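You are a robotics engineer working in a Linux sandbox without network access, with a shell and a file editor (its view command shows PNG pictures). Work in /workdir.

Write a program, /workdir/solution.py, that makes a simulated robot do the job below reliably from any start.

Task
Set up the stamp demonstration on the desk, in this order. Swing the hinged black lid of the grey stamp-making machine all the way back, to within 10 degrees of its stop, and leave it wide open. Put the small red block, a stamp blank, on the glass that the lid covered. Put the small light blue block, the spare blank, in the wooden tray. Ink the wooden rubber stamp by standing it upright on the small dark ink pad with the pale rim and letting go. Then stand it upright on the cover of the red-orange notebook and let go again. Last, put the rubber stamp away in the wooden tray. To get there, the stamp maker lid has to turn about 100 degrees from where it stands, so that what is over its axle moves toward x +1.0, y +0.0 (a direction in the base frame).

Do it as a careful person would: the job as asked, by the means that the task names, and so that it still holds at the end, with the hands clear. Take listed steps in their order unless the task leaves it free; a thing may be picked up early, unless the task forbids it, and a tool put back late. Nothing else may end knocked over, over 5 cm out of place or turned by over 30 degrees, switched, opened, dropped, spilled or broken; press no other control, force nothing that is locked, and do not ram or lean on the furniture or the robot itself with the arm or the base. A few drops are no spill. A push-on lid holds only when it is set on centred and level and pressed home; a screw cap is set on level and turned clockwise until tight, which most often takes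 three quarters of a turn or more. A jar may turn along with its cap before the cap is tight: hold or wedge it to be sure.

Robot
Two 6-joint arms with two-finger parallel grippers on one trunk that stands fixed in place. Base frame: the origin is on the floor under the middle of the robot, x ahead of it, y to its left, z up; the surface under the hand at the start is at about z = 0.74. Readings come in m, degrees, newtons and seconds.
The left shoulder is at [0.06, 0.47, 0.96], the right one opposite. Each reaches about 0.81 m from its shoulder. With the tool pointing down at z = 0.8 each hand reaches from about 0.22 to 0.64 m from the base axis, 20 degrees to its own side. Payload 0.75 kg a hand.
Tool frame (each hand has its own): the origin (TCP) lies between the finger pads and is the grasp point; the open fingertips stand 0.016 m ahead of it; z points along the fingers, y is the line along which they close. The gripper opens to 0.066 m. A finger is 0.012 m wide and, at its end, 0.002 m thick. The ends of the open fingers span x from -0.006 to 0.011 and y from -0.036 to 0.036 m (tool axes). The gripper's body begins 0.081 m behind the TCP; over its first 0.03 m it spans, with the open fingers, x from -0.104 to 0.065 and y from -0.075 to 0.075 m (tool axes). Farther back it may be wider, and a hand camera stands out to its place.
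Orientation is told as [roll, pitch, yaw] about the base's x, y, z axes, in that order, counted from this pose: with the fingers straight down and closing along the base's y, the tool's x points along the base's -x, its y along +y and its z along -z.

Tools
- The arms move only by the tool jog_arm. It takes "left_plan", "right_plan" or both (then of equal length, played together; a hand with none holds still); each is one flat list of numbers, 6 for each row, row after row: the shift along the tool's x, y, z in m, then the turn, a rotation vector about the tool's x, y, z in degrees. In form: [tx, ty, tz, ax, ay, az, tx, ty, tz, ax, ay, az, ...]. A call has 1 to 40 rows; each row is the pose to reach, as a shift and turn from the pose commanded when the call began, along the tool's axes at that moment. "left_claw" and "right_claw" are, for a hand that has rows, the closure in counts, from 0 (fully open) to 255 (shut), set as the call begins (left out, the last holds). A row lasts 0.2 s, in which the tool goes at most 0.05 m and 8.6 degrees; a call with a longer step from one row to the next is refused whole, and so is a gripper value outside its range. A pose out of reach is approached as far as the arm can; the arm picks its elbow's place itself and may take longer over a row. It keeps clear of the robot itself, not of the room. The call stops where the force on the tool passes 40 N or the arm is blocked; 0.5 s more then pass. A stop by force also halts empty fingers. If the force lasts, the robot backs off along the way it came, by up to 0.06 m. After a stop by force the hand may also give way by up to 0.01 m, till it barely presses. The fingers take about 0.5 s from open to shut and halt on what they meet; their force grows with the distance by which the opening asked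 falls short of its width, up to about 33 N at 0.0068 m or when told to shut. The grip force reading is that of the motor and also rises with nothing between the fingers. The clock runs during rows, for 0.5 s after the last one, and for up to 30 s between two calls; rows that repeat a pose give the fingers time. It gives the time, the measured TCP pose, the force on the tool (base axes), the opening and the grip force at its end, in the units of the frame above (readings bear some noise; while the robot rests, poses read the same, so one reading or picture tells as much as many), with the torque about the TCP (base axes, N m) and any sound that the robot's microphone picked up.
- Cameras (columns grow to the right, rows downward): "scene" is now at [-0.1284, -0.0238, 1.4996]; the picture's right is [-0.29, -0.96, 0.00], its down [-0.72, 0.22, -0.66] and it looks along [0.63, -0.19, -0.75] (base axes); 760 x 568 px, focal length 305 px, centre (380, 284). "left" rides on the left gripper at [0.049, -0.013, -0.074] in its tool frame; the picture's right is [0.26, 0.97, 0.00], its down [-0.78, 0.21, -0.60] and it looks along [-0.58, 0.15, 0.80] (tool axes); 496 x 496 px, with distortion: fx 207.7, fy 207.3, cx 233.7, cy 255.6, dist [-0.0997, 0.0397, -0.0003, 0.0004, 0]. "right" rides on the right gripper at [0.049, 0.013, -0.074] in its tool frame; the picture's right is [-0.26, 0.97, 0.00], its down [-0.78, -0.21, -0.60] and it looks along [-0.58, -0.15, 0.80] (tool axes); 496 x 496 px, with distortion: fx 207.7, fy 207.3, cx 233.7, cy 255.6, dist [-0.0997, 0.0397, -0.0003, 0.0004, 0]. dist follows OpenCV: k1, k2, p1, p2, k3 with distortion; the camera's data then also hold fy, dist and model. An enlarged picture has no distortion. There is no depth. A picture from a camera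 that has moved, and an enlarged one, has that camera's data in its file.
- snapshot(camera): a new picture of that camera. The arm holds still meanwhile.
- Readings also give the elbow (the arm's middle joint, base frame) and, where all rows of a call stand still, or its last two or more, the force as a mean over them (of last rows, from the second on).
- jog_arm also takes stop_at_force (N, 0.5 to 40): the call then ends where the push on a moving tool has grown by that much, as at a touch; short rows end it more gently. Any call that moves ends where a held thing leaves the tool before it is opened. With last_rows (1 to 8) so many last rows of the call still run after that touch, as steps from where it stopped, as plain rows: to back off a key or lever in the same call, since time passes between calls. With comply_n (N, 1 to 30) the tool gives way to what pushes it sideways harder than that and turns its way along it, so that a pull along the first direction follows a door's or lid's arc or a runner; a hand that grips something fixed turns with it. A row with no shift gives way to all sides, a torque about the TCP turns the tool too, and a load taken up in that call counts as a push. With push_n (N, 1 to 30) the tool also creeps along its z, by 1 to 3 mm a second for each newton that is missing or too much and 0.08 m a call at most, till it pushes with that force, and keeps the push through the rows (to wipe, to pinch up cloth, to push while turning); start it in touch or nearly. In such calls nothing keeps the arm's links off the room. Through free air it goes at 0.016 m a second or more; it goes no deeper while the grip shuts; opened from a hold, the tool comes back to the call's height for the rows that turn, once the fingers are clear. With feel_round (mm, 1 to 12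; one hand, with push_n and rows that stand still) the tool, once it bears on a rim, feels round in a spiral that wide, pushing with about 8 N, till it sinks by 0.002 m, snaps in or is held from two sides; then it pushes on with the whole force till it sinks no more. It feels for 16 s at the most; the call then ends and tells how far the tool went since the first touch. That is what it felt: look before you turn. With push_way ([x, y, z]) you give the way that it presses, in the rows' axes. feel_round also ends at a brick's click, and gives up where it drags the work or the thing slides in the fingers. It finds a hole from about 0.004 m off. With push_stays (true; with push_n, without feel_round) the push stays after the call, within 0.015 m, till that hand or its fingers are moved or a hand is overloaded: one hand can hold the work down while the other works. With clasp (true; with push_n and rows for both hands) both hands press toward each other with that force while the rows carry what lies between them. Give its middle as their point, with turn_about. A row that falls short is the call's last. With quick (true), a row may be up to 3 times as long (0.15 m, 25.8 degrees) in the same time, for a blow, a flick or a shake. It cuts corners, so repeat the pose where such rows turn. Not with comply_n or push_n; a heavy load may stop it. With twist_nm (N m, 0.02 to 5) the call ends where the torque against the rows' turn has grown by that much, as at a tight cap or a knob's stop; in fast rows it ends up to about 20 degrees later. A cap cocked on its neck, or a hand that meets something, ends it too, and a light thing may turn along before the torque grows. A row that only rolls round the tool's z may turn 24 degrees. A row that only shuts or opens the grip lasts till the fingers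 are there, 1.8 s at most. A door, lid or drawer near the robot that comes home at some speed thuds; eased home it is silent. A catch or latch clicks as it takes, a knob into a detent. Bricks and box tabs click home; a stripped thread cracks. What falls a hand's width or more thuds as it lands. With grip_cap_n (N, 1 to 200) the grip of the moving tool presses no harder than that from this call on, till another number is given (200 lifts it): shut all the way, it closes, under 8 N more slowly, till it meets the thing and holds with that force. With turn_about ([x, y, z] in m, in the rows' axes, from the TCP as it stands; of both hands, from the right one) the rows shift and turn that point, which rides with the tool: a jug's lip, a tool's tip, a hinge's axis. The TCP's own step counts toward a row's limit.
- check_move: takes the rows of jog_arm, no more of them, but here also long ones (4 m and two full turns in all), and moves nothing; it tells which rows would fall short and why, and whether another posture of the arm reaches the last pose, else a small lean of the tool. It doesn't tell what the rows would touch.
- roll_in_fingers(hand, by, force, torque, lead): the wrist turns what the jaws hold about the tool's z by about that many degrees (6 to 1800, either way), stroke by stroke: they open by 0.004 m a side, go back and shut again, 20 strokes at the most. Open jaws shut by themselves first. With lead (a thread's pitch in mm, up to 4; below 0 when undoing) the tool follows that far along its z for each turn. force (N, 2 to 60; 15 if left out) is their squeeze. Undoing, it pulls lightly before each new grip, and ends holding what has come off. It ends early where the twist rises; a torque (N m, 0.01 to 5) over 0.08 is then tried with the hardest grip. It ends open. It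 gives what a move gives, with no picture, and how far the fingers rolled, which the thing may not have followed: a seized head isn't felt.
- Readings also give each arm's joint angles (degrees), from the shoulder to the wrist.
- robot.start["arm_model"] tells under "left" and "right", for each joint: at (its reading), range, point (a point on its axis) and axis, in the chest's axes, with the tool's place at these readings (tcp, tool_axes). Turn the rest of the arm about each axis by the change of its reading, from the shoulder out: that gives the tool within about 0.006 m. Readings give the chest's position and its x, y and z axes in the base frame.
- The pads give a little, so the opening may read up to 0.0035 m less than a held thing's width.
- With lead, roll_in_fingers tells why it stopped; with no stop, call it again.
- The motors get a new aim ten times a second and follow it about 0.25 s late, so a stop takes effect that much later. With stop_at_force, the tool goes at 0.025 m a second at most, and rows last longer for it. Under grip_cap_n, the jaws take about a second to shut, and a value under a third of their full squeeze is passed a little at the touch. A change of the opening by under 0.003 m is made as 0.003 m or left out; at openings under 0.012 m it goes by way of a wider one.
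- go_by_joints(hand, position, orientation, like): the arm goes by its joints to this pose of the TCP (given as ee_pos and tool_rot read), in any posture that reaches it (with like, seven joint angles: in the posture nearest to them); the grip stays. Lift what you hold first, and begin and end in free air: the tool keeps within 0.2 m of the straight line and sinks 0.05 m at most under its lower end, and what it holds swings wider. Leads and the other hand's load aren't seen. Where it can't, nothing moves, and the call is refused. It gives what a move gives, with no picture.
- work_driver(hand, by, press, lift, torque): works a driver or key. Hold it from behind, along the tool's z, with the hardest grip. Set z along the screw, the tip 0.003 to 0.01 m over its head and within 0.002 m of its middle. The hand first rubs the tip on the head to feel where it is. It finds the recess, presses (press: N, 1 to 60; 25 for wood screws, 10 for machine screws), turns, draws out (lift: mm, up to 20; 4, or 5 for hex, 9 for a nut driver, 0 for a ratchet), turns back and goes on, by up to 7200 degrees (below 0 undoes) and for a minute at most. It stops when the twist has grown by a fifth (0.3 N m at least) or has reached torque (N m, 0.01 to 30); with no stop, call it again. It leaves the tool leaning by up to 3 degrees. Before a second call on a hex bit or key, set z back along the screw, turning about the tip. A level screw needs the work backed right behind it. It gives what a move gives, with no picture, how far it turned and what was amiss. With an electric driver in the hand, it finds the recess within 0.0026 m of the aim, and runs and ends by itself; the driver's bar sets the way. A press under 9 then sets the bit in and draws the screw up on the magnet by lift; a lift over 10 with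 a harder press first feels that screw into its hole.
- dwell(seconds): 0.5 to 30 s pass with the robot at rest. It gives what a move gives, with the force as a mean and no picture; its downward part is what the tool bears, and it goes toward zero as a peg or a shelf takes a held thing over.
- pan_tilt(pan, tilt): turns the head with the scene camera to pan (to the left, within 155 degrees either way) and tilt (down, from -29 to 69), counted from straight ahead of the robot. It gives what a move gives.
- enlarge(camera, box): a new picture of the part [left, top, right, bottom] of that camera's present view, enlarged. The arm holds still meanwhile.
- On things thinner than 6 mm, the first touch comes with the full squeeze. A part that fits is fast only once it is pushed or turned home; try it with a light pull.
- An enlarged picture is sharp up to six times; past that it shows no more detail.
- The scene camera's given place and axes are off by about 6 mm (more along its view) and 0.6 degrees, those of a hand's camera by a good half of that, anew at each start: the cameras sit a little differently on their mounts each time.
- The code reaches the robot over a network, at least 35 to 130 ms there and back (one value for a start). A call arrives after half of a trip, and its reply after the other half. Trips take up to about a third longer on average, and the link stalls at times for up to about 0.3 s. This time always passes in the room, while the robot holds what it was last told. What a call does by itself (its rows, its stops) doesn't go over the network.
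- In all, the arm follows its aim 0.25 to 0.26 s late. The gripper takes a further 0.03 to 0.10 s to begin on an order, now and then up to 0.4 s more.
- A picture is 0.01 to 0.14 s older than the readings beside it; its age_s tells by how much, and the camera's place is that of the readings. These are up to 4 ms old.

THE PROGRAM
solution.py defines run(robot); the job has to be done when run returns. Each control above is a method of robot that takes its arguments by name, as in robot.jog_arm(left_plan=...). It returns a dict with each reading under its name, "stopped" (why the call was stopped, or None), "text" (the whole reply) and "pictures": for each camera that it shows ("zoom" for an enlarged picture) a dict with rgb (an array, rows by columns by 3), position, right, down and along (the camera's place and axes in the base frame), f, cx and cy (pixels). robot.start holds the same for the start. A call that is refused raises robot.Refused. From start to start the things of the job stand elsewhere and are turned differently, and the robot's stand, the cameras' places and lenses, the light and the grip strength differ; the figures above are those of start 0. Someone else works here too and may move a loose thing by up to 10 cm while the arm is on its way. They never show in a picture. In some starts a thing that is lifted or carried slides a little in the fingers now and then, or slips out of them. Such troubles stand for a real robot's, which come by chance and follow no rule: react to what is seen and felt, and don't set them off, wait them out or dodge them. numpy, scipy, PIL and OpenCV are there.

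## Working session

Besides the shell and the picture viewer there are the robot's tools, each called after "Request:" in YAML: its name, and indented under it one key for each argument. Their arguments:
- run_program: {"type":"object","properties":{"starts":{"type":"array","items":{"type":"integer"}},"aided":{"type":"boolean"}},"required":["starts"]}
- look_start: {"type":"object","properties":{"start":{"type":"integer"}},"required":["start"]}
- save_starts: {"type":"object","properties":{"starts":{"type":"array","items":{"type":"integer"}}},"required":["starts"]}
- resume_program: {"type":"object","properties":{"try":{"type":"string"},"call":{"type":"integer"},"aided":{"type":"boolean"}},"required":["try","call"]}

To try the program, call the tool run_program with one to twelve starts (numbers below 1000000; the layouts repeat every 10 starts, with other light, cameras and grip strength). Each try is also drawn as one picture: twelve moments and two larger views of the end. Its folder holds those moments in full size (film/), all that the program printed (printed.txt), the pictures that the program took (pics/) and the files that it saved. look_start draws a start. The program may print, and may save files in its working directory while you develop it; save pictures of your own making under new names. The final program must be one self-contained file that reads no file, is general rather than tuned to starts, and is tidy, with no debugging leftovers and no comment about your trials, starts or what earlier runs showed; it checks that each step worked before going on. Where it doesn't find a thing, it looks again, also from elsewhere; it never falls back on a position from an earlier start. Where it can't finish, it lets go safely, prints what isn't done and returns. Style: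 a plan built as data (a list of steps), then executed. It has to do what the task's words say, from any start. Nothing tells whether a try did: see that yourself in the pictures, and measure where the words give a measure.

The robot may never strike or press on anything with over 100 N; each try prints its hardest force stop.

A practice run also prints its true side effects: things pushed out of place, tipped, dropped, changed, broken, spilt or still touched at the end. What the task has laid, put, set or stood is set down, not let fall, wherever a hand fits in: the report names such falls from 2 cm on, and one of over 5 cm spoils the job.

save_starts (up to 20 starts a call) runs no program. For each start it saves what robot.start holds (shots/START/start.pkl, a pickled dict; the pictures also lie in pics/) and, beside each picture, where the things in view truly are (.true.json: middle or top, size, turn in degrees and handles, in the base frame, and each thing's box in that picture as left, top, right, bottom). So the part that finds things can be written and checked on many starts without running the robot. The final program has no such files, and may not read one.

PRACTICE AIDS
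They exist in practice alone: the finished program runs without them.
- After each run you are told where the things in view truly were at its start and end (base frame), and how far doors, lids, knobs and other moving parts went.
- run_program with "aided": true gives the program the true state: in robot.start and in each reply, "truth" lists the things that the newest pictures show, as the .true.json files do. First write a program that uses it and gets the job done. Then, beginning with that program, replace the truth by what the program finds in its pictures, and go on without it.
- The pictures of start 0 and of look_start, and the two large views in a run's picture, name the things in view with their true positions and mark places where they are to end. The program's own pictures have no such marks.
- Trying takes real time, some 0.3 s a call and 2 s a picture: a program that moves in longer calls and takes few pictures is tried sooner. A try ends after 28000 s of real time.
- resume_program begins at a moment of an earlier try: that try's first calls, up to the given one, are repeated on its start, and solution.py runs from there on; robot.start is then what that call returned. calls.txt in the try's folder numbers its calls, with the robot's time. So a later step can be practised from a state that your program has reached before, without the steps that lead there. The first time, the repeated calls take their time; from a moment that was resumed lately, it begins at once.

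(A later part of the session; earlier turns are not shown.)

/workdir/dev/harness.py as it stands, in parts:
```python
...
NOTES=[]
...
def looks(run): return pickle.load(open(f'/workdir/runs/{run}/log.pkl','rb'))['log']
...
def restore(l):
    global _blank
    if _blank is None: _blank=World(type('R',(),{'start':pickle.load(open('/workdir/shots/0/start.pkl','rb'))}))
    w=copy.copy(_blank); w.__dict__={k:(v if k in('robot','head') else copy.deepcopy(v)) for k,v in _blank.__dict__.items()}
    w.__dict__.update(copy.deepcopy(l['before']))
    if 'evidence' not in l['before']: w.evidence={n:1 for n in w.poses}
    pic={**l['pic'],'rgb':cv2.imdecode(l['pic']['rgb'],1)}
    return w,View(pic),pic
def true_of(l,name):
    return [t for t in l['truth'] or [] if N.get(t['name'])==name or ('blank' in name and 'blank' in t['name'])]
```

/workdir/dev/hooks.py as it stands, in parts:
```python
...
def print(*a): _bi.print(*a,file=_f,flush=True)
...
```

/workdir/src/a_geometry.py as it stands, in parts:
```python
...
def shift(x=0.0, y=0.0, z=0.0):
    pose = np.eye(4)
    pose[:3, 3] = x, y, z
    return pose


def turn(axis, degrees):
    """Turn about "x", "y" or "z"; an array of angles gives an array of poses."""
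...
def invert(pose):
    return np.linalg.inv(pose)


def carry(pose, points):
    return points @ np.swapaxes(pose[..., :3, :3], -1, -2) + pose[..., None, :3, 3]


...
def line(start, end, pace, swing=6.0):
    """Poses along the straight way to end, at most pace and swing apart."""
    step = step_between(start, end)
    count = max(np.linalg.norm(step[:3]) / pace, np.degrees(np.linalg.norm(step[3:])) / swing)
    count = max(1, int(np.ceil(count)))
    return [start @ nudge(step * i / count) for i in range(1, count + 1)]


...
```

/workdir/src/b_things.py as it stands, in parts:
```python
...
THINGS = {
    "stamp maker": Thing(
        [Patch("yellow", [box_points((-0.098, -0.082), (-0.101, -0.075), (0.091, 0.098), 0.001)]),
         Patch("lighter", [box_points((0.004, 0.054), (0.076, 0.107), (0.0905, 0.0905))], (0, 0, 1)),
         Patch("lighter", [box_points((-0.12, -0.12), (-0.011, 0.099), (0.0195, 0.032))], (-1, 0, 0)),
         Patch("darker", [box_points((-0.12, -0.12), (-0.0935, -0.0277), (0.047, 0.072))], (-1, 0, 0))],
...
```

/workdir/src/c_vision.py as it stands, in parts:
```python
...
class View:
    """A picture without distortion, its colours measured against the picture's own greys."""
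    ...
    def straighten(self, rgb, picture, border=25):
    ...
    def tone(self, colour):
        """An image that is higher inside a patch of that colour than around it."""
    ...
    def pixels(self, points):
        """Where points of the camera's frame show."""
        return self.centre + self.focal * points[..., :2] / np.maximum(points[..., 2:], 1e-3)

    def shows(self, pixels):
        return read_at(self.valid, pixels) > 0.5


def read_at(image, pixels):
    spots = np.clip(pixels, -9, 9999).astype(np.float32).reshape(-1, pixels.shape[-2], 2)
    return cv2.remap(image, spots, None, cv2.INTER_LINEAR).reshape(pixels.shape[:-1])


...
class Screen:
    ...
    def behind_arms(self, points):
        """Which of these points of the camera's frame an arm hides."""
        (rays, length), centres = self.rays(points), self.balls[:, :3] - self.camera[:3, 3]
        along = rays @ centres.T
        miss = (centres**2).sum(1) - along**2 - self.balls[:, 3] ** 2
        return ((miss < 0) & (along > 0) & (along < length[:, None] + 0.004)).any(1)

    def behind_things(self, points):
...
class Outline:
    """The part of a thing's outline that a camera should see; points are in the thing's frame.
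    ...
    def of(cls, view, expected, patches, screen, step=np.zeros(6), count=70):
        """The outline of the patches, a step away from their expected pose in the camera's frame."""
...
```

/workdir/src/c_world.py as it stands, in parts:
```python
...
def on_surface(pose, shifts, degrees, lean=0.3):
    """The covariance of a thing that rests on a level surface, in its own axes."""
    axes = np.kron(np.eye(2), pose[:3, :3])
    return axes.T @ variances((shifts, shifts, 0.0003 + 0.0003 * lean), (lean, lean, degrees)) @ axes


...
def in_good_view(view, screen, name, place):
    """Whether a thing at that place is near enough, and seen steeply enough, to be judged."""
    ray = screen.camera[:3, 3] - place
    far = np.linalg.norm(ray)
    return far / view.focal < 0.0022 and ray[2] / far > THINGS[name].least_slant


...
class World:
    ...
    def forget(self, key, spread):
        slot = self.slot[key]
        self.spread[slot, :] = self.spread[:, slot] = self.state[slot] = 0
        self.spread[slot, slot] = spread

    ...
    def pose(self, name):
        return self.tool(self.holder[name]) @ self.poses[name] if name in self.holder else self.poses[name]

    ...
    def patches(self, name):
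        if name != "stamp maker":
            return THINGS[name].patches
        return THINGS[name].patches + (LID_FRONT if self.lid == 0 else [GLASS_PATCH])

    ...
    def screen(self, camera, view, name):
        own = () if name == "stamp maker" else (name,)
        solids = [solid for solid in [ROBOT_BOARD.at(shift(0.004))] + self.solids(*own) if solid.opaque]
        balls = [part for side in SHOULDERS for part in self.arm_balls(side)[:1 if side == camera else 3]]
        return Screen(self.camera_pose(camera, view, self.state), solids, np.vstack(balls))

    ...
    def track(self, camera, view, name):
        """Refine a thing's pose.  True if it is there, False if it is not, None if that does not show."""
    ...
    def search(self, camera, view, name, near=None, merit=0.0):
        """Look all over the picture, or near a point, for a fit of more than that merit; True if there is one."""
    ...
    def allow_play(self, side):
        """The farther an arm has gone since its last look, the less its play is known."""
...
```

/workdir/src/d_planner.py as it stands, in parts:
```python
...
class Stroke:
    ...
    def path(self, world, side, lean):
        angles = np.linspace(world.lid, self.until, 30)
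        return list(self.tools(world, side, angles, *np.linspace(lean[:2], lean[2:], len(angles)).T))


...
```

```bash
cd /workdir; python3 dev/show.py 3 025_start456:0,6,7,55,57,58; cat dev/show.py | head -60; cat dev/harness.py
```

```text
import sys,glob; sys.path.insert(0,'/workdir/dev')
from sheet import *
ims=[]
for a in sys.argv[2:]:
    run,idx=a.split(':'); L=pickle.load(open(f'/workdir/runs/{run}/log.pkl','rb'))['log']
    for i in idx.split(','):
        for k in (range(int(i.split('-')[0]),int(i.split('-')[1])+1) if '-' in i else [int(i)]):
            if k<len(L): ims.append(cv2.imdecode(L[k]['overlay'],1))
c=int(sys.argv[1]); sheet(ims,'/workdir/tmp/a.png',c,min(546,1500//c))
import pickle, json, sys, time, copy; sys.path.insert(0,'/workdir/dev')
exec(''.join(l for f in ('a_geometry.py','b_things.py','c_vision.py','c_world.py','d_planner.py','e_motion.py','f_steps.py') for l in open('/workdir/src/'+f) if 'self.note(' in l or not l.rstrip().endswith('# DEV')))
np.set_printoptions(linewidth=220,suppress=True)
NOTES=[]
World.note=lambda s,c,v,n,e,f:NOTES.append((n,e,f))
N={'finished work tray':'tray','rubber stamp':'rubber stamp','ink pad':'ink pad','pocket notebook':'notebook'}
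def looks(run): return pickle.load(open(f'/workdir/runs/{run}/log.pkl','rb'))['log']
_blank=None
def restore(l):
    global _blank
    if _blank is None: _blank=World(type('R',(),{'start':pickle.load(open('/workdir/shots/0/start.pkl','rb'))}))
    w=copy.copy(_blank); w.__dict__={k:(v if k in('robot','head') else copy.deepcopy(v)) for k,v in _blank.__dict__.items()}
    w.__dict__.update(copy.deepcopy(l['before']))
    if 'evidence' not in l['before']: w.evidence={n:1 for n in w.poses}
    pic={**l['pic'],'rgb':cv2.imdecode(l['pic']['rgb'],1)}
    return w,View(pic),pic
def true_of(l,name):
    return [t for t in l['truth'] or [] if N.get(t['name'])==name or ('blank' in name and 'blank' in t['name'])]
```

View /workdir/tmp/a.png

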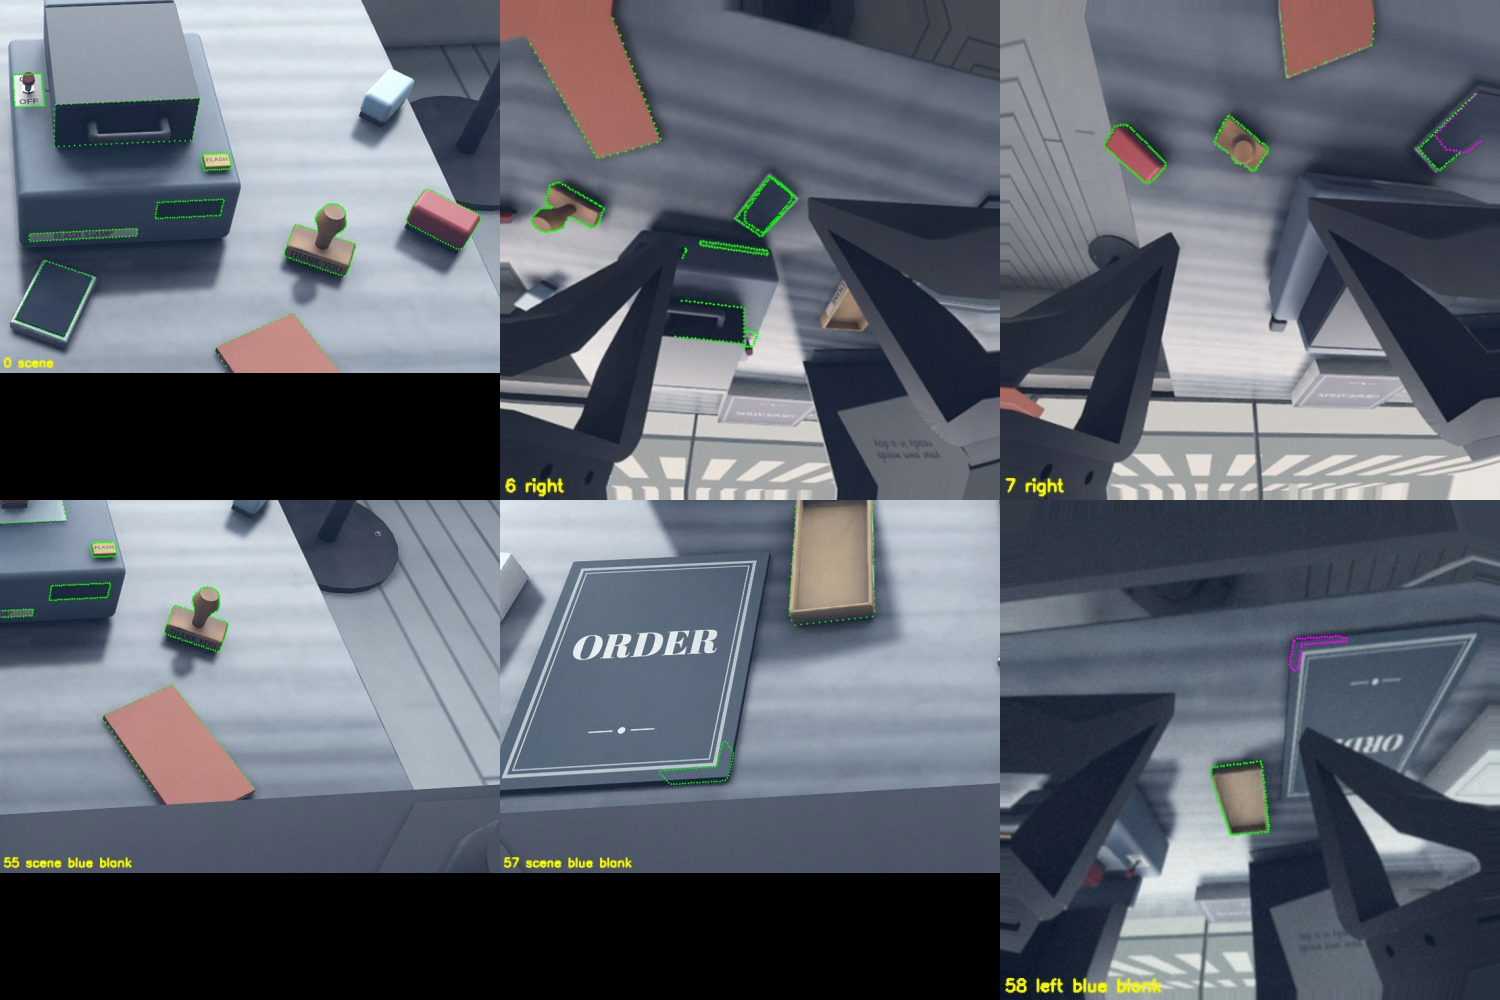

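```bash
cd /workdir; cat > dev/blue1.py <<'EOF'
import sys; sys.path.insert(0,'/workdir/dev')
from harness import *
run=sys.argv[1]; L=looks(run)
ims=[]
for i in map(int,sys.argv[2].split(',')):
    w,v,pic=restore(L[i]); cam=L[i]['camera'] if 'camera' in L[i] else None
    print(L[i].keys())
    t=v.tone('blue')
    a=np.clip(128+t*8,0,255).astype(np.uint8)
    ims.append(np.hstack([pic['rgb'][:,:,::-1] if pic['rgb'].shape[:2]==a.shape else cv2.resize(pic['rgb'][:,:,::-1],a.shape[::-1]), cv2.cvtColor(a,cv2.COLOR_GRAY2BGR)]))
W=max(i.shape[1] for i in ims)
cv2.imwrite('tmp/a.png',np.vstack([np.pad(i,((0,0),(0,W-i.shape[1]),(0,0))) for i in ims]))
EOF
python3 dev/blue1.py 025_start456 0,57; cat dev/recall2.py
```

```text
dict_keys(['cam', 'wanted', 'pic', 'before', 'truth', 'overlay'])
dict_keys(['cam', 'wanted', 'pic', 'before', 'truth', 'overlay'])
import sys; sys.path.insert(0,'/workdir/dev')
from harness import *
# usage: name step lost(0/1) cams run[:a-b]...
name=sys.argv[1]; step=int(sys.argv[2]); lost=int(sys.argv[3]); cams=sys.argv[4]; tot=dict(hit=0,miss=0,fp=0,stance=0,na=0); t0=time.time()
H={'rubber stamp':0.037,'red blank':0.019,'blue blank':0.019}.get(name,0)
for run in sys.argv[5:]:
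    run,_,rng=run.partition(':'); L=looks(run); out=[]
    a,b=map(int,(rng or '0-120').split('-'))
    for i,l in list(enumerate(L))[a:b+1]:
        if (i-a)%step or l['cam'][0] not in cams: continue
        w,v,pic=restore(l)
        if name in w.holder: continue
        if l['cam']!='scene': w.allow_play(l['cam'])
        ts=true_of(l,name); P=w.poses.pop(name,None); sc=w.screen(l['cam'],v,name); share=0
        if not ts and not H:
            ts=next((true_of(k,name) for k in L[i::-1]+L[i:] if true_of(k,name)),[])
        if P is not None and ts and min(np.linalg.norm(t['centre']-(P@shift(z=H))[:3,3]) for t in ts)<0.02 and in_good_view(v,sc,name,P[:3,3]):
            share=Outline.of(v,invert(sc.camera)@P,w.patches(name),sc).share
        w.lost.pop(name,None)
        if lost: w.lost[name]=np.zeros(3)
        NOTES.clear(); ok=w.search(l['cam'],v,name); f=NOTES[-1][2]; tag=f"{i}{l['cam'][0]}"
        if ok:
            Q=w.poses[name]; c=(Q@shift(z=H))[:3,3]; t=min(ts,key=lambda t:np.linalg.norm(t['centre']-c)) if ts else None
            tilt=np.degrees(np.arccos(np.clip(Q[2,2],-1,1))); info=f"({f.support:.2f}/{f.share:.1f}/m{f.merit:.2f}"
            if t is None or np.linalg.norm((t['centre']-c)[:2])>0.02: tot['fp']+=1; out.append(f"FP{tag}{info}@{np.round(c,2)})")
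            elif abs(tilt-t['tilt'])>30 or t['tilt']<20 and abs((np.degrees(np.arctan2(Q[1,0],Q[0,0]))-t['yaw']+90)%180-90)>15: tot['stance']+=1; out.append(f"ST{tag}{info} {tilt:.0f}v{t['tilt']})")
            else: tot['hit']+=1; out+= [f'ok{tag}{info})']*bool(rng)
        elif share>0.75: tot['miss']+=1; out.append(f"miss{tag}")
        else: tot['na']+=1; out+=[f'no{tag}']*bool(rng)
    if out: print(run,' '.join(out))
print(name,tot,'%.0fs'%(time.time()-t0))
```

View /workdir/tmp/a.png

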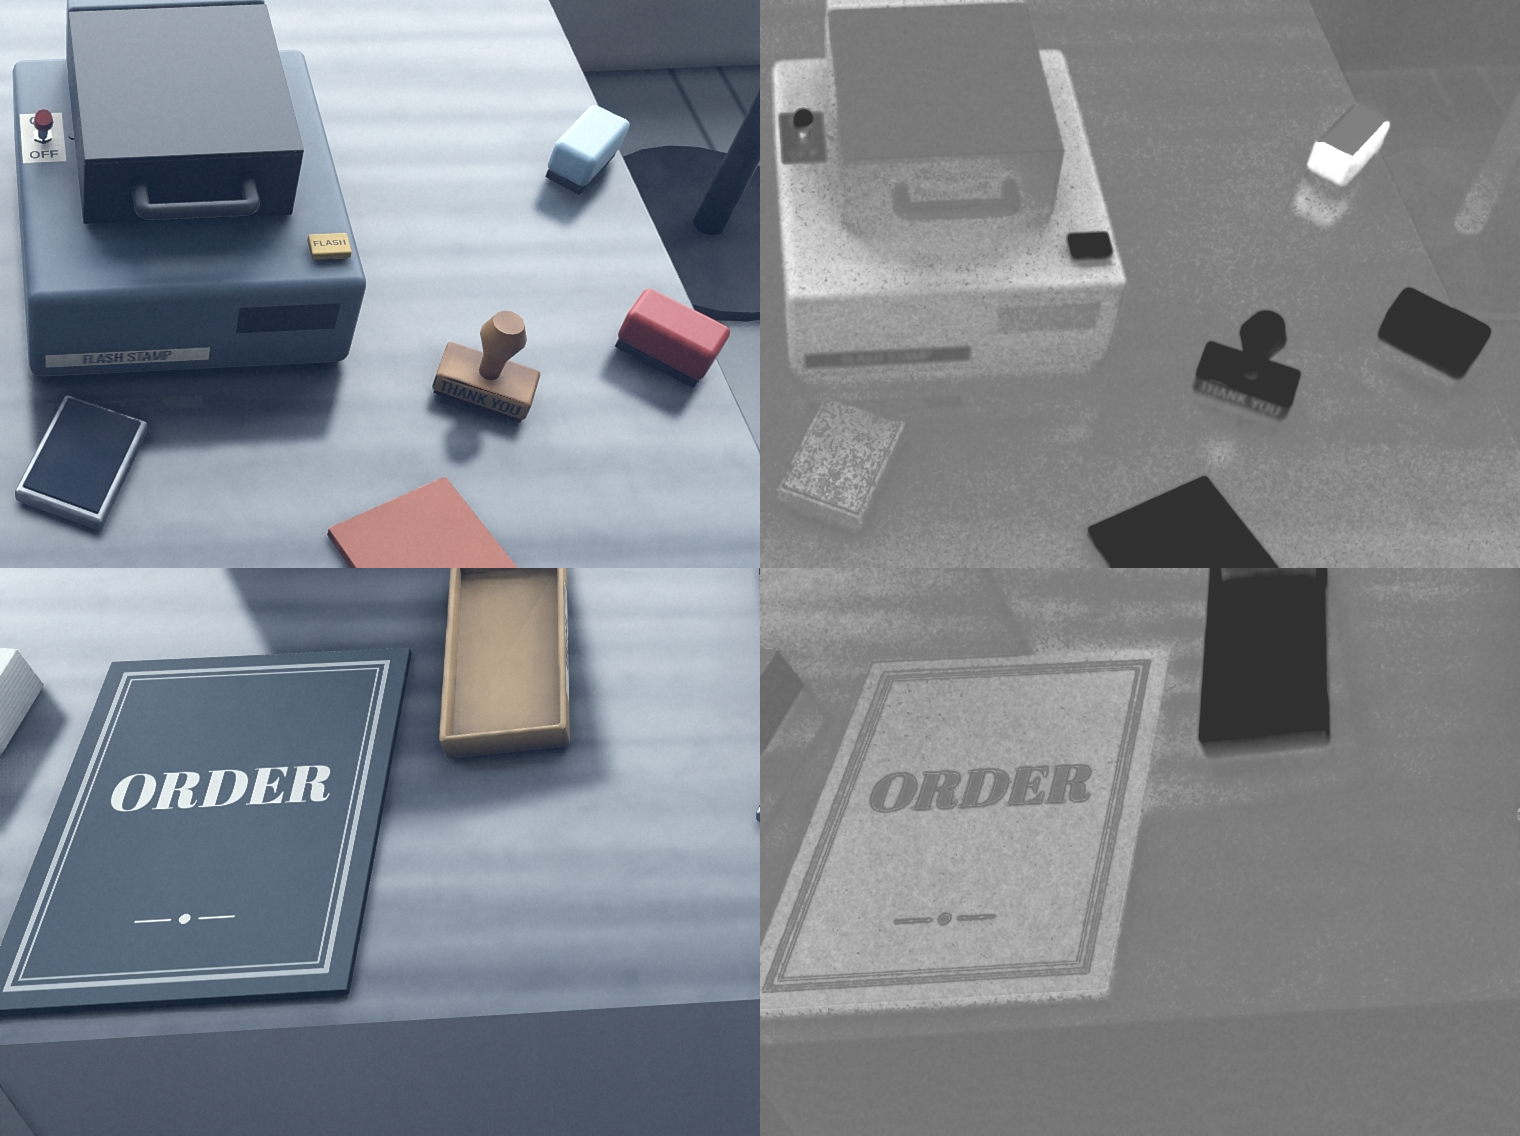

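```bash
cd /workdir; cat > dev/bluestat.py <<'EOF'
import sys,glob,os; sys.path.insert(0,'/workdir/dev')
from harness import *
# collects looks in which the blue blank is in view, with its true pose; one pickle with crops
runs=sorted(d for d in os.listdir('runs') if os.path.exists(f'runs/{d}/log.pkl'))
print(len(runs), runs[0], runs[-1])
seen={}
for r in runs:
    s=r.split('start')[1]; seen[s]=r
print(len(seen), sorted(seen.values()))
EOF
python3 dev/bluestat.py; du -sh runs; nproc; free -g; cat dev/hooks.py | head -80
```

```text
91 003_start0 025_start467
86 ['003_start10', '005_start9', '006_start0', '007_start1', '007_start2', '007_start3', '009_start103', '009_start104', '009_start105', '009_start106', '010_start107', '010_start108', '010_start109', '010_start111', '010_start112', '011_start116', '011_start220', '011_start221', '011_start222', '011_start223', '011_start224', '011_start225', '011_start226', '011_start227', '011_start228', '011_start229', '011_start231', '012_start300', '012_start302', '012_start303', '012_start304', '012_start307', '012_start308', '013_start410', '013_start411', '013_start412', '013_start413', '013_start414', '013_start415', '013_start416', '013_start417', '013_start418', '013_start419', '014_start420', '014_start421', '014_start422', '014_start423', '014_start424', '014_start425', '014_start426', '014_start427', '014_start428', '014_start429', '018_start430', '018_start431', '018_start432', '018_start433', '018_start434', '018_start435', '018_start436', '018_start437', '018_start438', '018_start439', '022_start440', '022_start441', '022_start442', '022_start443', '022_start444', '022_start445', '022_start446', '022_start447', '022_start448', '022_start449', '024_start5005', '025_start450', '025_start451', '025_start452', '025_start453',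 '025_start454', '025_start455', '025_start456', '025_start457', '025_start458', '025_start459', '025_start465', '025_start467']
9.7G	runs
2
               total        used        free      shared  buff/cache   available
Mem:               3           0           3           0           0           3
Swap:              0           0           0

# ---- DEV hooks: logging only
import pickle as _pk, time as _time, builtins as _bi, os as _os, traceback as _tb, copy as _copy
_f=open('log.txt','w')
def print(*a): _bi.print(*a,file=_f,flush=True)
np.set_printoptions(linewidth=220,suppress=True)
_N={'finished work tray':'tray','rubber stamp':'rubber stamp','ink pad':'ink pad','pocket notebook':'notebook'}
_D=dict(pic=None,truth=None,n=0,lid=None,moves=[],notes=[],log=[])
class _Spy:
    def __init__(s,r): s._r=r; s.start=r.start; s.Refused=r.Refused
    def __getattr__(s,k):
        f=getattr(s._r,k)
        def g(**kw):
            r=f(**kw)
            if r.get('pictures'): _D['pic']=list(r['pictures'].values())[0]; _D['truth']=r.get('truth')
            for t in r.get('truth') or []:
                if t['name']=='stamp maker lid': _D['lid']=t['now']
            for kk,v in r.items():
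                if ('sound' in kk or 'hear' in kk) and v: print('      SOUND',kk,v)
            return r
        return g
def _note(self,camera,view,name,expected,fit): _D['notes'].append((name,expected,fit,self.screen(camera,view,name.split(' (')[0])))
World.note=_note
World.truth_lid=lambda s:_D['lid']
_obs=World.observe
def _observe(self,camera,view,wanted=()):
    _D['notes']=[]; t0=_time.time(); pic=_D['pic']; n=_D['n']; _D['n']+=1
    before={k:_copy.deepcopy(v) for k,v in self.__dict__.items() if k not in('robot','head','readings')}
    before['readings']={k:v for k,v in self.readings.items() if k not in('pictures','text','truth')}
    found=_obs(self,camera,view,wanted)
    ok,jpg=cv2.imencode('.png',pic['rgb'])
    _D['log'].append(dict(cam=camera,wanted=wanted,pic={**pic,'rgb':jpg},before=before,truth=_D['truth']))
    print(f"  [{n}] {camera} {wanted} {_time.time()-t0:.1f}s",' '.join(f"{k[:4]}{'*' if '(s' in k else '~' if '(' in k else ''}:"+('-' if x is None else f'{x.support:.2f}/{x.share:.1f}/{x.surprise:.0f}'+(f'/c{x.clearness:.2f}' if 'ink' in k else '')) for k,e,x,_ in _D['notes']))
    out=[]
    for name in self.poses:
        if not (found.get(name) or name in wanted or name in self.holder): continue
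        P=self.pose(name); h={'rubber stamp':0.037,'red blank':0.019,'blue blank':0.019}.get(name,0); c=(P@shift(z=h))[:3,3]
        ts=[t for t in _D['truth'] or [] if _N.get(t['name'])==name or ('blank' in name and 'blank' in t['name'])]
        if ts:
            t=min(ts,key=lambda t:np.linalg.norm(t['centre']-c)); e=(c-t['centre'])*1000
            if not h: e[2]=(P[2,3]-t['foot_top_z'][0])*1000
            y=(np.degrees(np.arctan2(P[1,0],P[0,0]))-t['yaw']+90)%180-90
            if name in wanted or name in self.holder or np.linalg.norm(e)>5: out.append(f"{name}: true {t['centre']} yaw {t['yaw']} tilt {t['tilt']} foot {t['foot_top_z'][0]} err {np.round(e,1)} {y:.0f} tilt~{np.degrees(np.arccos(np.clip(P[2,2],-1,1))):.0f}")
    for o in out: print('        ',o)
    if 'dist' in pic:
        u=_copy.copy(view); u.centre=u.centre-25; u.valid=np.ones(pic['rgb'].shape[:2],'f4'); im=np.clip(u.straighten(pic['rgb'].astype('f4'),pic),0,255).astype('u1')
    else: im=pic['rgb'].copy()
    for name,exp,fit,screen in _D['notes']:
        if exp is None: continue
        st=fit.step if fit else np.zeros(6); o=Outline.of(view,exp,self.patches(name.split(' (')[0]),screen,st)
        col=(255,255,0) if not fit else (0,255,0) if fit.support>0.55 and fit.surprise<30 else (255,0,255)
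        if len(o.points):
            for q in view.pixels(carry(exp@nudge(st),o.points)): cv2.circle(im,(int(q[0]+.5),int(q[1]+.5)),1,col,-1)
    cv2.putText(im,f"{n} {camera} {' '.join(wanted)}",(5,im.shape[0]-10),0,0.6,(255,255,0),2)
    _D['log'][-1]['overlay']=cv2.imencode('.jpg',im,[cv2.IMWRITE_JPEG_QUALITY,88])[1]
    return found
World.observe=_observe
_lg=World.let_go
def _let_go(self,name):
    P=self.pose(name); _lg(self,name); lv=self.level_under(name,P[:3,3])
    ts=[t for t in _D['truth'] or [] if _N.get(t['name'])==name or ('blank' in name and 'blank' in t['name'])]
    if ts:
        t=min(ts,key=lambda t:np.linalg.norm(t['centre']-P[:3,3]))
        print(f"RELEASE {name[:6]} h{(t['foot_top_z'][0]-lv)*1000:.0f}/{(P[2,3]-lv)*1000:.0f} t{t['tilt']}")
World.let_go=_let_go
def _trace(self,reply,rows):
    rd=self.world.read_tool(self.side); miss=step_between(rows[-1],rd)
    _D['moves'].append(dict(side=self.side,rows=joints_for(self.side,np.array(rows)),q=joints_for(self.side,rd),stopped=reply['stopped'],held=self.world.held_by(self.side),t=reply['time']))
    print(f"      {self.side[0]} t={reply['time']} n={len(rows)} p={np.round(self.tool[:3,3],3)} lag={np.round(rows[-1][:3,:3]@miss[:3]*1000,1)} {np.degrees(np.linalg.norm(miss[3:])):.1f} gap={self.gap} q={np.round(joints_for(self.side,self.tool))}",reply['stopped'] or '')
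    for k,v in reply.items():
        if 'out of reach' in k: print('SHORT',k[:5],v)
Arm.trace=_trace
_run=run
def run(robot):
    t0=_time.time()
    try: _run(_Spy(robot))
    except Exception: print(_tb.format_exc()); _bi.print(_tb.format_exc()[-600:])
    finally:
        _pk.dump(dict(log=_D['log'],moves=_D['moves']),open('log.pkl','wb'))
        _f.close()
```

```bash
cd /workdir; python3 - <<'EOF'
import sys; sys.path.insert(0,'/workdir/dev')
from harness import *
L=looks('025_start456'); w,v,pic=restore(L[0])
for n,(x,y) in dict(top=(595,122),side=(612,155),front=(568,165),desk=(500,130),floor=(660,110),mach=(200,260),pad=(80,460),shadow=(565,205)).items():
    t=v.tint[y-3:y+4,x-3:x+4].mean(); print(n,pic['rgb'][y-3:y+4,x-3:x+4].mean((0,1)).round(),round(abs(t),1),round(np.degrees(np.angle(t))))
print([ (t['name'],t.keys()) for t in L[0]['truth']][:3]); print([t for t in L[0]['truth'] if 'blank' in t['name']])
EOF
```

```text
top [233. 254. 255.] 10.9 177
side [111. 127. 144.] 6.5 -139
front [ 82. 105. 130.] 18.4 -128
desk [218. 228. 236.] 0.2 125
floor [74. 83. 96.] 5.9 70
mach [ 67.  80. 100.] 3.7 -121
pad [55. 69. 91.] 5.6 -110
shadow [ 83.  97. 117.] 4.8 -122
[('stamp maker lid', dict_keys(['name', 'centre', 'handles', 'moves', 'axis', 'pivot', 'now', 'shut_open'])), ('self-inking stamp blank', dict_keys(['name', 'centre', 'size', 'yaw', 'tilt', 'foot_top_z'])), ('self-inking stamp blank', dict_keys(['name', 'centre', 'size', 'yaw', 'tilt', 'foot_top_z']))]
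[{'name': 'self-inking stamp blank', 'centre': [0.45, -0.461, 0.759], 'size': [0.062, 0.034, 0.038], 'yaw': 47.0, 'tilt': 0, 'foot_top_z': [0.74, 0.778]}, {'name': 'self-inking stamp blank', 'centre': [0.638, -0.461, 0.759], 'size': [0.062, 0.034, 0.038], 'yaw': -45.0, 'tilt': 0, 'foot_top_z': [0.74, 0.778]}]
```

```bash
cd /workdir; cat > dev/collect.py <<'EOF'
# collects a compact test set: per run, looks (state, picture, truth) for offline recognition tests
import sys,glob,os; sys.path.insert(0,'/workdir/dev')
from harness import *
runs=sorted(d for d in os.listdir('runs') if os.path.exists(f'runs/{d}/log.pkl'))
seen={}
for r in runs: seen[r.split('start')[1]]=r
runs=[r for r in sorted(seen.values()) if r>='009']
part=int(sys.argv[1]); out=[]
for r in runs[part::2]:
    try: L=looks(r)
    except Exception as e: print(r,e); continue
    for i,l in enumerate(L):
        if not (i<9 or 'blue blank' in l['wanted']): continue
        try: w,v,pic=restore(l)
        except Exception as e: print(r,e); break
        if l['cam']!='scene': w.allow_play(l['cam'])
        nxt=L[i+1]['before'] if i+1<len(L) else None
        for name in ('blue blank','red blank','rubber stamp','notebook','tray'):
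            if name not in w.poses:
                later=next((k['before']['poses'][name] for k in L[i:i+10] if name in k['before']['poses'] and name not in k['before']['holder']),None)
                if later is None: continue
                w.poses[name]=later; w.forget(name,on_surface(later,0.005,3)); w.evidence[name]=1
            w.lost={}
            if not w.track(l['cam'],v,name): continue
            f=NOTES[-1][2]
            if f.share<0.6: continue
            sc=w.screen(l['cam'],v,name); P=invert(sc.camera)@w.pose(name)
            h=THINGS[name].patches[0].hulls[0]; lo,hi=h.min(0),h.max(0); mid=(lo+hi)/2
            g=np.array([(x,y,hi[2]) for x in np.linspace(-.6,.6,7)*hi[0] for y in np.linspace(-.5,.5,5)*hi[1]])
            if name=='rubber stamp': g=g[np.abs(g[:,0])>0.012]
            if name=='tray': g[:,2]=0.005
            s=carry(P,g); keep=~sc.behind_arms(s)&~sc.behind_things(s)&v.shows(v.pixels(s))
            if keep.sum()<10: continue
            px=v.pixels(s[keep])
            if 'dist' in pic:
                u=copy.copy(v); u.centre=u.centre-25; u.valid=np.ones(pic['rgb'].shape[:2],'f4'); im=u.straighten(pic['rgb'].astype('f4'),pic)
            else: im=pic['rgb'].astype('f4')
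            rgb=[float(np.median(read_at(np.ascontiguousarray(im[:,:,c]),px))) for c in range(3)]
            t=np.median(read_at(v.tint.real.astype('f4'),px))+1j*np.median(read_at(v.tint.imag.astype('f4'),px))
            out.append(dict(run=r,i=i,cam=l['cam'],name=name,rgb=rgb,tint=t,support=f.support,held=name in w.holder))
    print(r,len(out),flush=True)
pickle.dump(out,open(f'tmp/tops{part}.pkl','wb'))
EOF
(python3 dev/collect.py 0 > tmp/c0.txt 2>&1 &  python3 dev/collect.py 1 > tmp/c1.txt 2>&1; wait); tail -2 tmp/c0.txt tmp/c1.txt
```

```text
tail: option used in invalid context -- 2
```

```bash
cd /workdir; tail -n2 tmp/c0.txt; tail -n2 tmp/c1.txt; python3 - <<'EOF'
import pickle,numpy as np
import matplotlib
D=sum((pickle.load(open(f'tmp/tops{p}.pkl','rb')) for p in (0,1)),[])
print(len(D))
EOF
```

```text
025_start458 2101
025_start465 2157
025_start459 1988
025_start467 2044Traceback (most recent call last):
  File "<stdin>", line 2, in <module>
ModuleNotFoundError: No module named 'matplotlib'
```

```bash
cd /workdir; cat > dev/plot_tops.py <<'EOF'
import pickle,numpy as np,cv2
D=sum((pickle.load(open(f'tmp/tops{p}.pkl','rb')) for p in (0,1)),[])
HU={'blue blank':-132,'red blank':25,'rubber stamp':49,'notebook':37,'tray':58}
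ims=[]
for n,h in HU.items():
    d=[x for x in D if x['name']==n]
    row=[]
    for kind in ('hue','chroma'):
        im=np.full((300,500,3),255,'u1')
        for k in range(0,256,50): cv2.line(im,(int(k*1.9),0),(int(k*1.9),300),(220,)*3); cv2.putText(im,str(k),(int(k*1.9),295),0,0.4,(0,0,0))
        sc=2.5 if n=='blue blank' else 7.5
        for k in (range(-50,51,10) if n=='blue blank' else range(-15,16,5)) if kind=='hue' else range(0,150,10):
            y=int(150-k*sc) if kind=='hue' else int(290-k*(5 if n=='blue blank' else 2)); cv2.line(im,(0,y),(500,y),(220,)*3); cv2.putText(im,str(k),(2,y),0,0.4,(0,0,0))
        for x in d:
            t=x['tint']*np.exp(-1j*np.radians(h))
            y=150-np.degrees(np.angle(t))*sc if kind=='hue' else 290-abs(t)*(5 if n=='blue blank' else 2)
            cv2.circle(im,(int(max(x['rgb'])*1.9),int(np.clip(y,2,297))),2,(0,0,255) if x['cam']=='scene' else (255,0,0),-1)
        cv2.putText(im,f'{n} {kind} {len(d)}',(60,15),0,0.5,(0,0,0)); row.append(im)
    ims+=row
ims+=[np.zeros_like(ims[0])]*2
cv2.imwrite('tmp/a.png',np.vstack([np.hstack(ims[i:i+4]) for i in (0,4,8)]))
EOF
python3 dev/plot_tops.py
```

```text
(no output)
```

View /workdir/tmp/a.png

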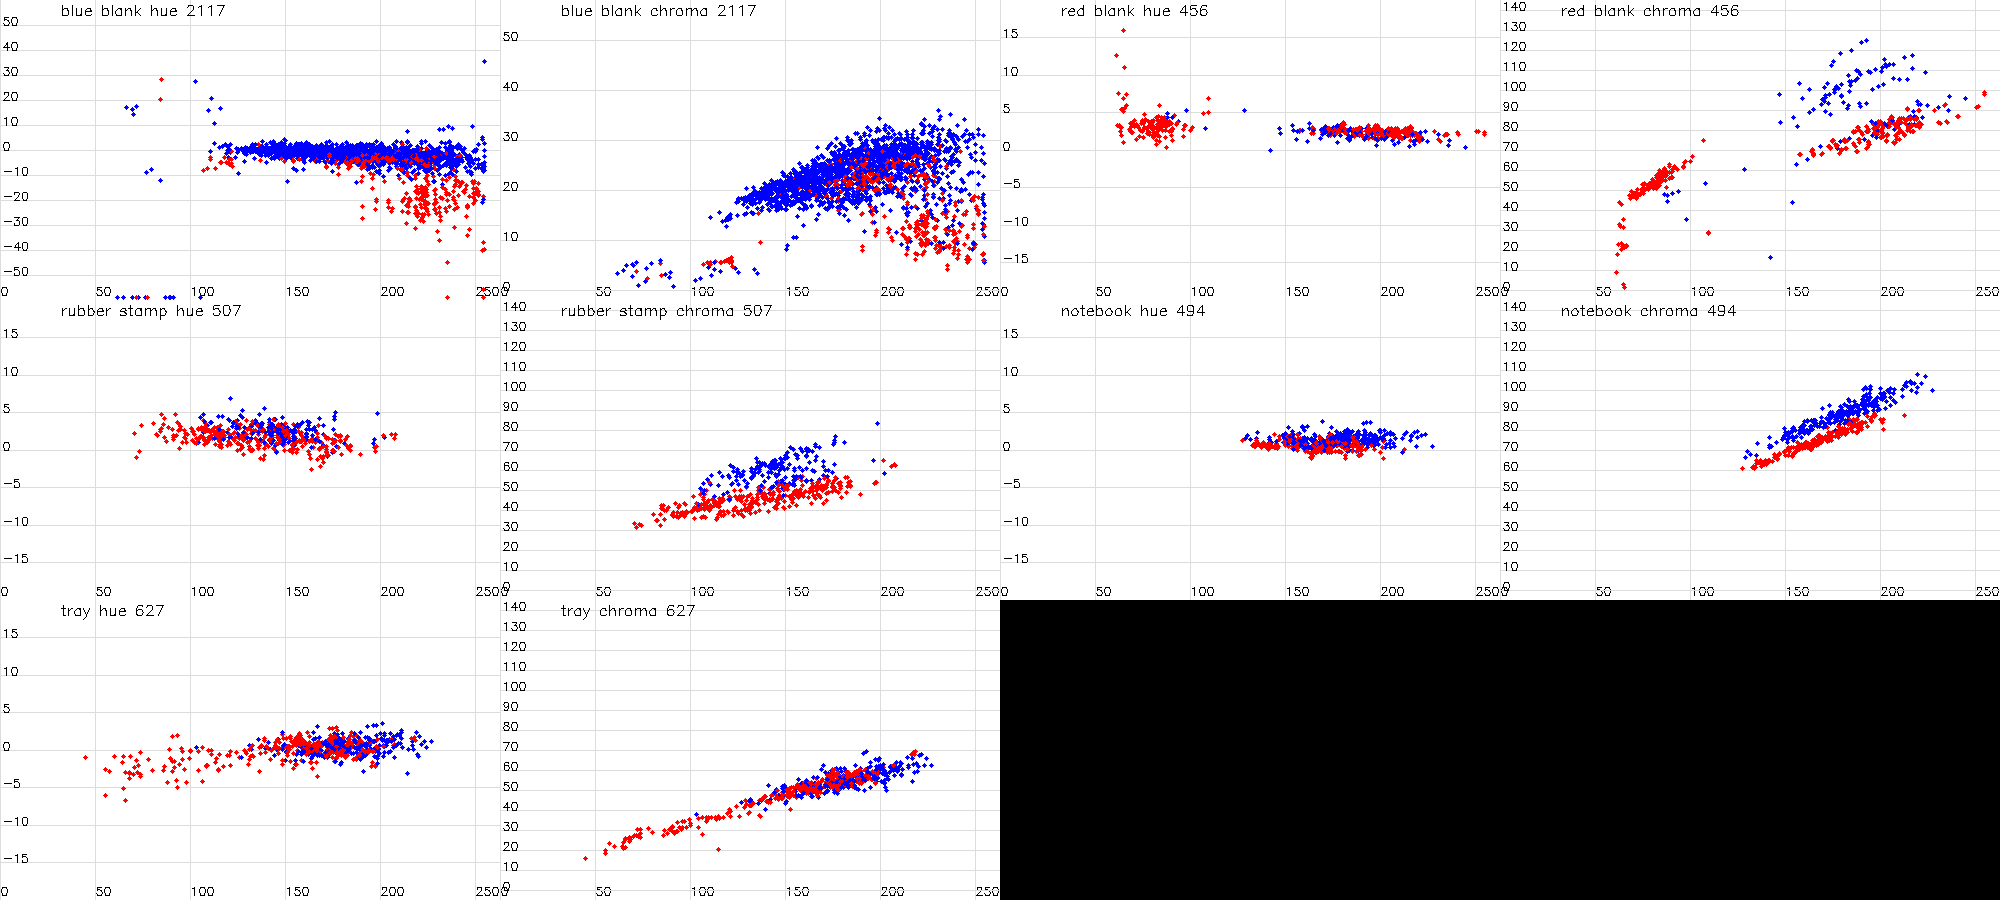

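```bash
cd /workdir; df -h /workdir | tail -1; mkdir -p tmp/set; cat > dev/mkset.py <<'EOF'
import sys,glob,os; sys.path.insert(0,'/workdir/dev')
from harness import *
runs=sorted(d for d in os.listdir('runs') if os.path.exists(f'runs/{d}/log.pkl'))
seen={}
for r in runs: seen[r.split('start')[1]]=r
runs=[r for r in sorted(seen.values()) if r>='010']
for r in runs[int(sys.argv[1])::2]:
    if os.path.exists(f'tmp/set/{r}.pkl'): continue
    L=looks(r); out=[]; k=0
    for i,l in enumerate(L):
        free='blue blank' not in l['before']['holder']
        if i<8 and i not in(3,4): take=True
        elif free and 'blue blank' in l['wanted']: k+=1; take=k%3==1 and k<30
        else: take=free and i%23==0
        if take: out.append({**{a:b for a,b in l.items() if a!='overlay'},'i':i})
    pickle.dump(out,open(f'tmp/set/{r}.pkl','wb'))
EOF
(python3 dev/mkset.py 0 & python3 dev/mkset.py 1; wait); du -sh tmp/set; ls tmp/set | wc -l
cat > dev/bluetest.py <<'EOF'
import sys,glob,os; sys.path.insert(0,'/workdir/dev')
from harness import *
# usage: part gain lost ; searches for the blue blank from scratch; also records the best fit away from it
part=int(sys.argv[1]); gain=float(sys.argv[2]); lost=int(sys.argv[3]); name='blue blank'
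res=[]
for f in sorted(glob.glob('tmp/set/*.pkl'))[part::2]:
    for l in pickle.load(open(f,'rb')):
        w,v,pic=restore(l)
        if gain!=1: v=View({**pic,'rgb':np.clip(pic['rgb']*gain,0,255).astype('u1')})
        if l['cam']!='scene': w.allow_play(l['cam'])
        w.poses.pop(name,None); w.lost.pop(name,None); sc=w.screen(l['cam'],v,name)
        ts=true_of(l,name); share=0; T=None
        for t in ts:
            P=shift(*t['centre'])@turn('z',t['yaw'])@shift(z=-0.019)
            s=carry(invert(sc.camera),np.array([t['centre']])+np.array([(a,b,0.012) for a in(-.008,0,.008) for b in (-.008,0,.008)]))
            if 'red blank' in w.poses: red=np.linalg.norm((w.pose('red blank')[:3,3]-t['centre'])[:2])<0.03
            else: red=read_at(v.tone('red'),v.pixels(s)).max()>20
            if red: continue
            T=t
            if t['tilt']<10 and in_good_view(v,sc,name,P[:3,3]): share=Outline.of(v,invert(sc.camera)@P,w.patches(name),sc).share
        if lost: w.lost[name]=np.zeros(3)
        NOTES.clear(); ok=w.search(l['cam'],v,name); ft=NOTES[-1][2]; kind='na'
        if ok:
            c=(w.poses[name]@shift(z=.019))[:3,3]
            kind='hit' if ts and min(np.linalg.norm((t['centre']-c)[:2]) for t in ts)<0.025 else 'fp'
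        elif share>0.75: kind='miss'
        res.append((os.path.basename(f)[:-4],l['i'],l['cam'],kind,ft and round(ft.support,2),ft and round(ft.merit,2),round(share,2)))
pickle.dump(res,open(f'tmp/bt{part}.pkl','wb'))
EOF
cat > dev/bt.sh <<'EOF'
cd /workdir; (python3 dev/bluetest.py 0 $1 $2 & python3 dev/bluetest.py 1 $1 $2; wait)
python3 - <<'E'
import pickle,collections,numpy as np
R=sum((pickle.load(open(f'tmp/bt{p}.pkl','rb')) for p in (0,1)),[])
for c in('s','lr'):
    r=[x for x in R if x[2][0] in c]; print(c,dict(collections.Counter(x[3] for x in r)),'support pct',np.percentile([x[4] for x in r if x[3]=='hit'],(2,10,25,50)))
for k in('fp','miss'): print(k,' '.join(f"{x[0].replace('_start',':')}/{x[1]}{x[2][0]}"+(f"({x[4]})" if x[4] else '') for x in sorted(R) if x[3]==k)[:1500])
E
EOF
time bash dev/bt.sh 1 0
```

```text
/dev/vda        252G   12G   70G  15% /
518M	tmp/set
76
s {'hit': 181, 'na': 223, 'miss': 65, 'fp': 5} support pct [0.69 0.71 0.79 0.86]
lr {'na': 350, 'hit': 314, 'miss': 10, 'fp': 8} support pct [0.78 0.83 0.89 0.95]
fp 011:116/6r(0.73) 012:302/6r(0.87) 013:416/6r(0.87) 014:422/11s(0.91) 018:433/2s(0.89) 018:436/6r(0.89) 018:438/92r(0.83) 022:442/0s(0.72) 022:442/6r(0.82) 022:446/6r(0.69) 025:456/6r(0.85) 025:456/46s(0.94) 025:456/47s(0.93)
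miss 010:109/0s 010:109/41s 010:111/2s 010:111/115s 010:112/57s 011:116/115s 011:220/29s 011:220/58s 011:221/2s 011:221/55l 011:221/115s 011:223/0s 011:226/69s 011:226/115s 011:227/2s 011:227/29s 011:229/0s 011:231/2s 011:231/70l 012:300/69s 012:302/0s 012:308/51s 013:411/0s 013:411/2s 013:412/57s 013:413/23r 013:414/69s 013:415/0s 013:415/102s 013:416/69s 013:416/115s 014:420/69s 014:421/115s 014:422/0s 014:422/7r 014:422/63s 014:424/147s 014:425/0s 014:425/45l 014:426/115s 014:426/161s 014:427/0s 014:427/7r 014:427/29s 014:428/127s 018:430/0s 018:430/29s 018:431/115s 018:432/115s 018:432/123s 018:434/58s 018:435/0s 018:435/253s 018:436/69s 018:437/2s 018:437/7r 018:439/32r 022:441/115s 022:442/101s 022:443/23r 022:447/0s 022:447/29s 024:5005/0s 025:450/0s 025:450/29s 025:450/69s 025:451/115s 025:452/0s 025:452/101s 025:454/44s 025:454/92r 025:456/0s 025:457/33s 025:459/41s 025:465/0s
real	2m8.954s
user	4m9.222s
sys	0m2.467s
```

```bash
cd /workdir; cp -r src tmp/src_v4; cat > dev/bluecrops.py <<'EOF'
import sys,glob,os; sys.path.insert(0,'/workdir/dev')
from harness import *
R=sorted(sum((pickle.load(open(f'tmp/bt{p}.pkl','rb')) for p in (0,1)),[]))
kind=sys.argv[1]; sel=[x for x in R if x[3]==kind][int(sys.argv[2])::int(sys.argv[3])][:32]
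tiles=[]
for x in sel:
    l=next(k for k in pickle.load(open(f'tmp/set/{x[0]}.pkl','rb')) if k['i']==x[1]); w,v,pic=restore(l); name='blue blank'
    if l['cam']!='scene': w.allow_play(l['cam'])
    sc=w.screen(l['cam'],v,name); ts=true_of(l,name)
    if kind=='fp':
        w.poses.pop(name,None); w.lost.pop(name,None); w.search(l['cam'],v,name); c=w.poses[name][:3,3]+(0,0,.02)
    else:
        c=min((np.array(t['centre']) for t in ts),key=lambda c:read_at(v.tone('red'),v.pixels(carry(invert(sc.camera),c[None]+np.array([(0,0,.012),(0,0,0)])))).max())
    s=carry(invert(sc.camera),c[None])[0]; p=v.pixels(s); r=0.06*v.focal/np.linalg.norm(s)
    if 'dist' in pic:
        u=copy.copy(v); u.centre=u.centre-25; u.valid=np.ones(pic['rgb'].shape[:2],'f4'); im=np.clip(u.straighten(pic['rgb'].astype('f4'),pic),0,255).astype('u1')
    else: im=pic['rgb']
    M=np.array([[90/r,0,90-p[0]*90/r],[0,90/r,90-p[1]*90/r]])
    a=cv2.warpAffine(np.ascontiguousarray(im[:,:,::-1]),M,(180,180)); b=cv2.warpAffine(cv2.cvtColor(np.clip(100+v.tone('blue')*8,0,255).astype('u1'),cv2.COLOR_GRAY2BGR),M,(180,180))
    cv2.putText(a,f"{x[0][9:]}/{x[1]}{x[2][0]}",(2,14),0,0.5,(0,255,255)); tiles.append(np.hstack([a,b]))
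tiles+=[np.zeros_like(tiles[0])]*(-len(tiles)%4)
cv2.imwrite('tmp/a.png',np.vstack([np.hstack(tiles[i:i+4]) for i in range(0,len(tiles),4)]))
EOF
python3 dev/bluecrops.py miss 0 3
```

```text
(no output)
```

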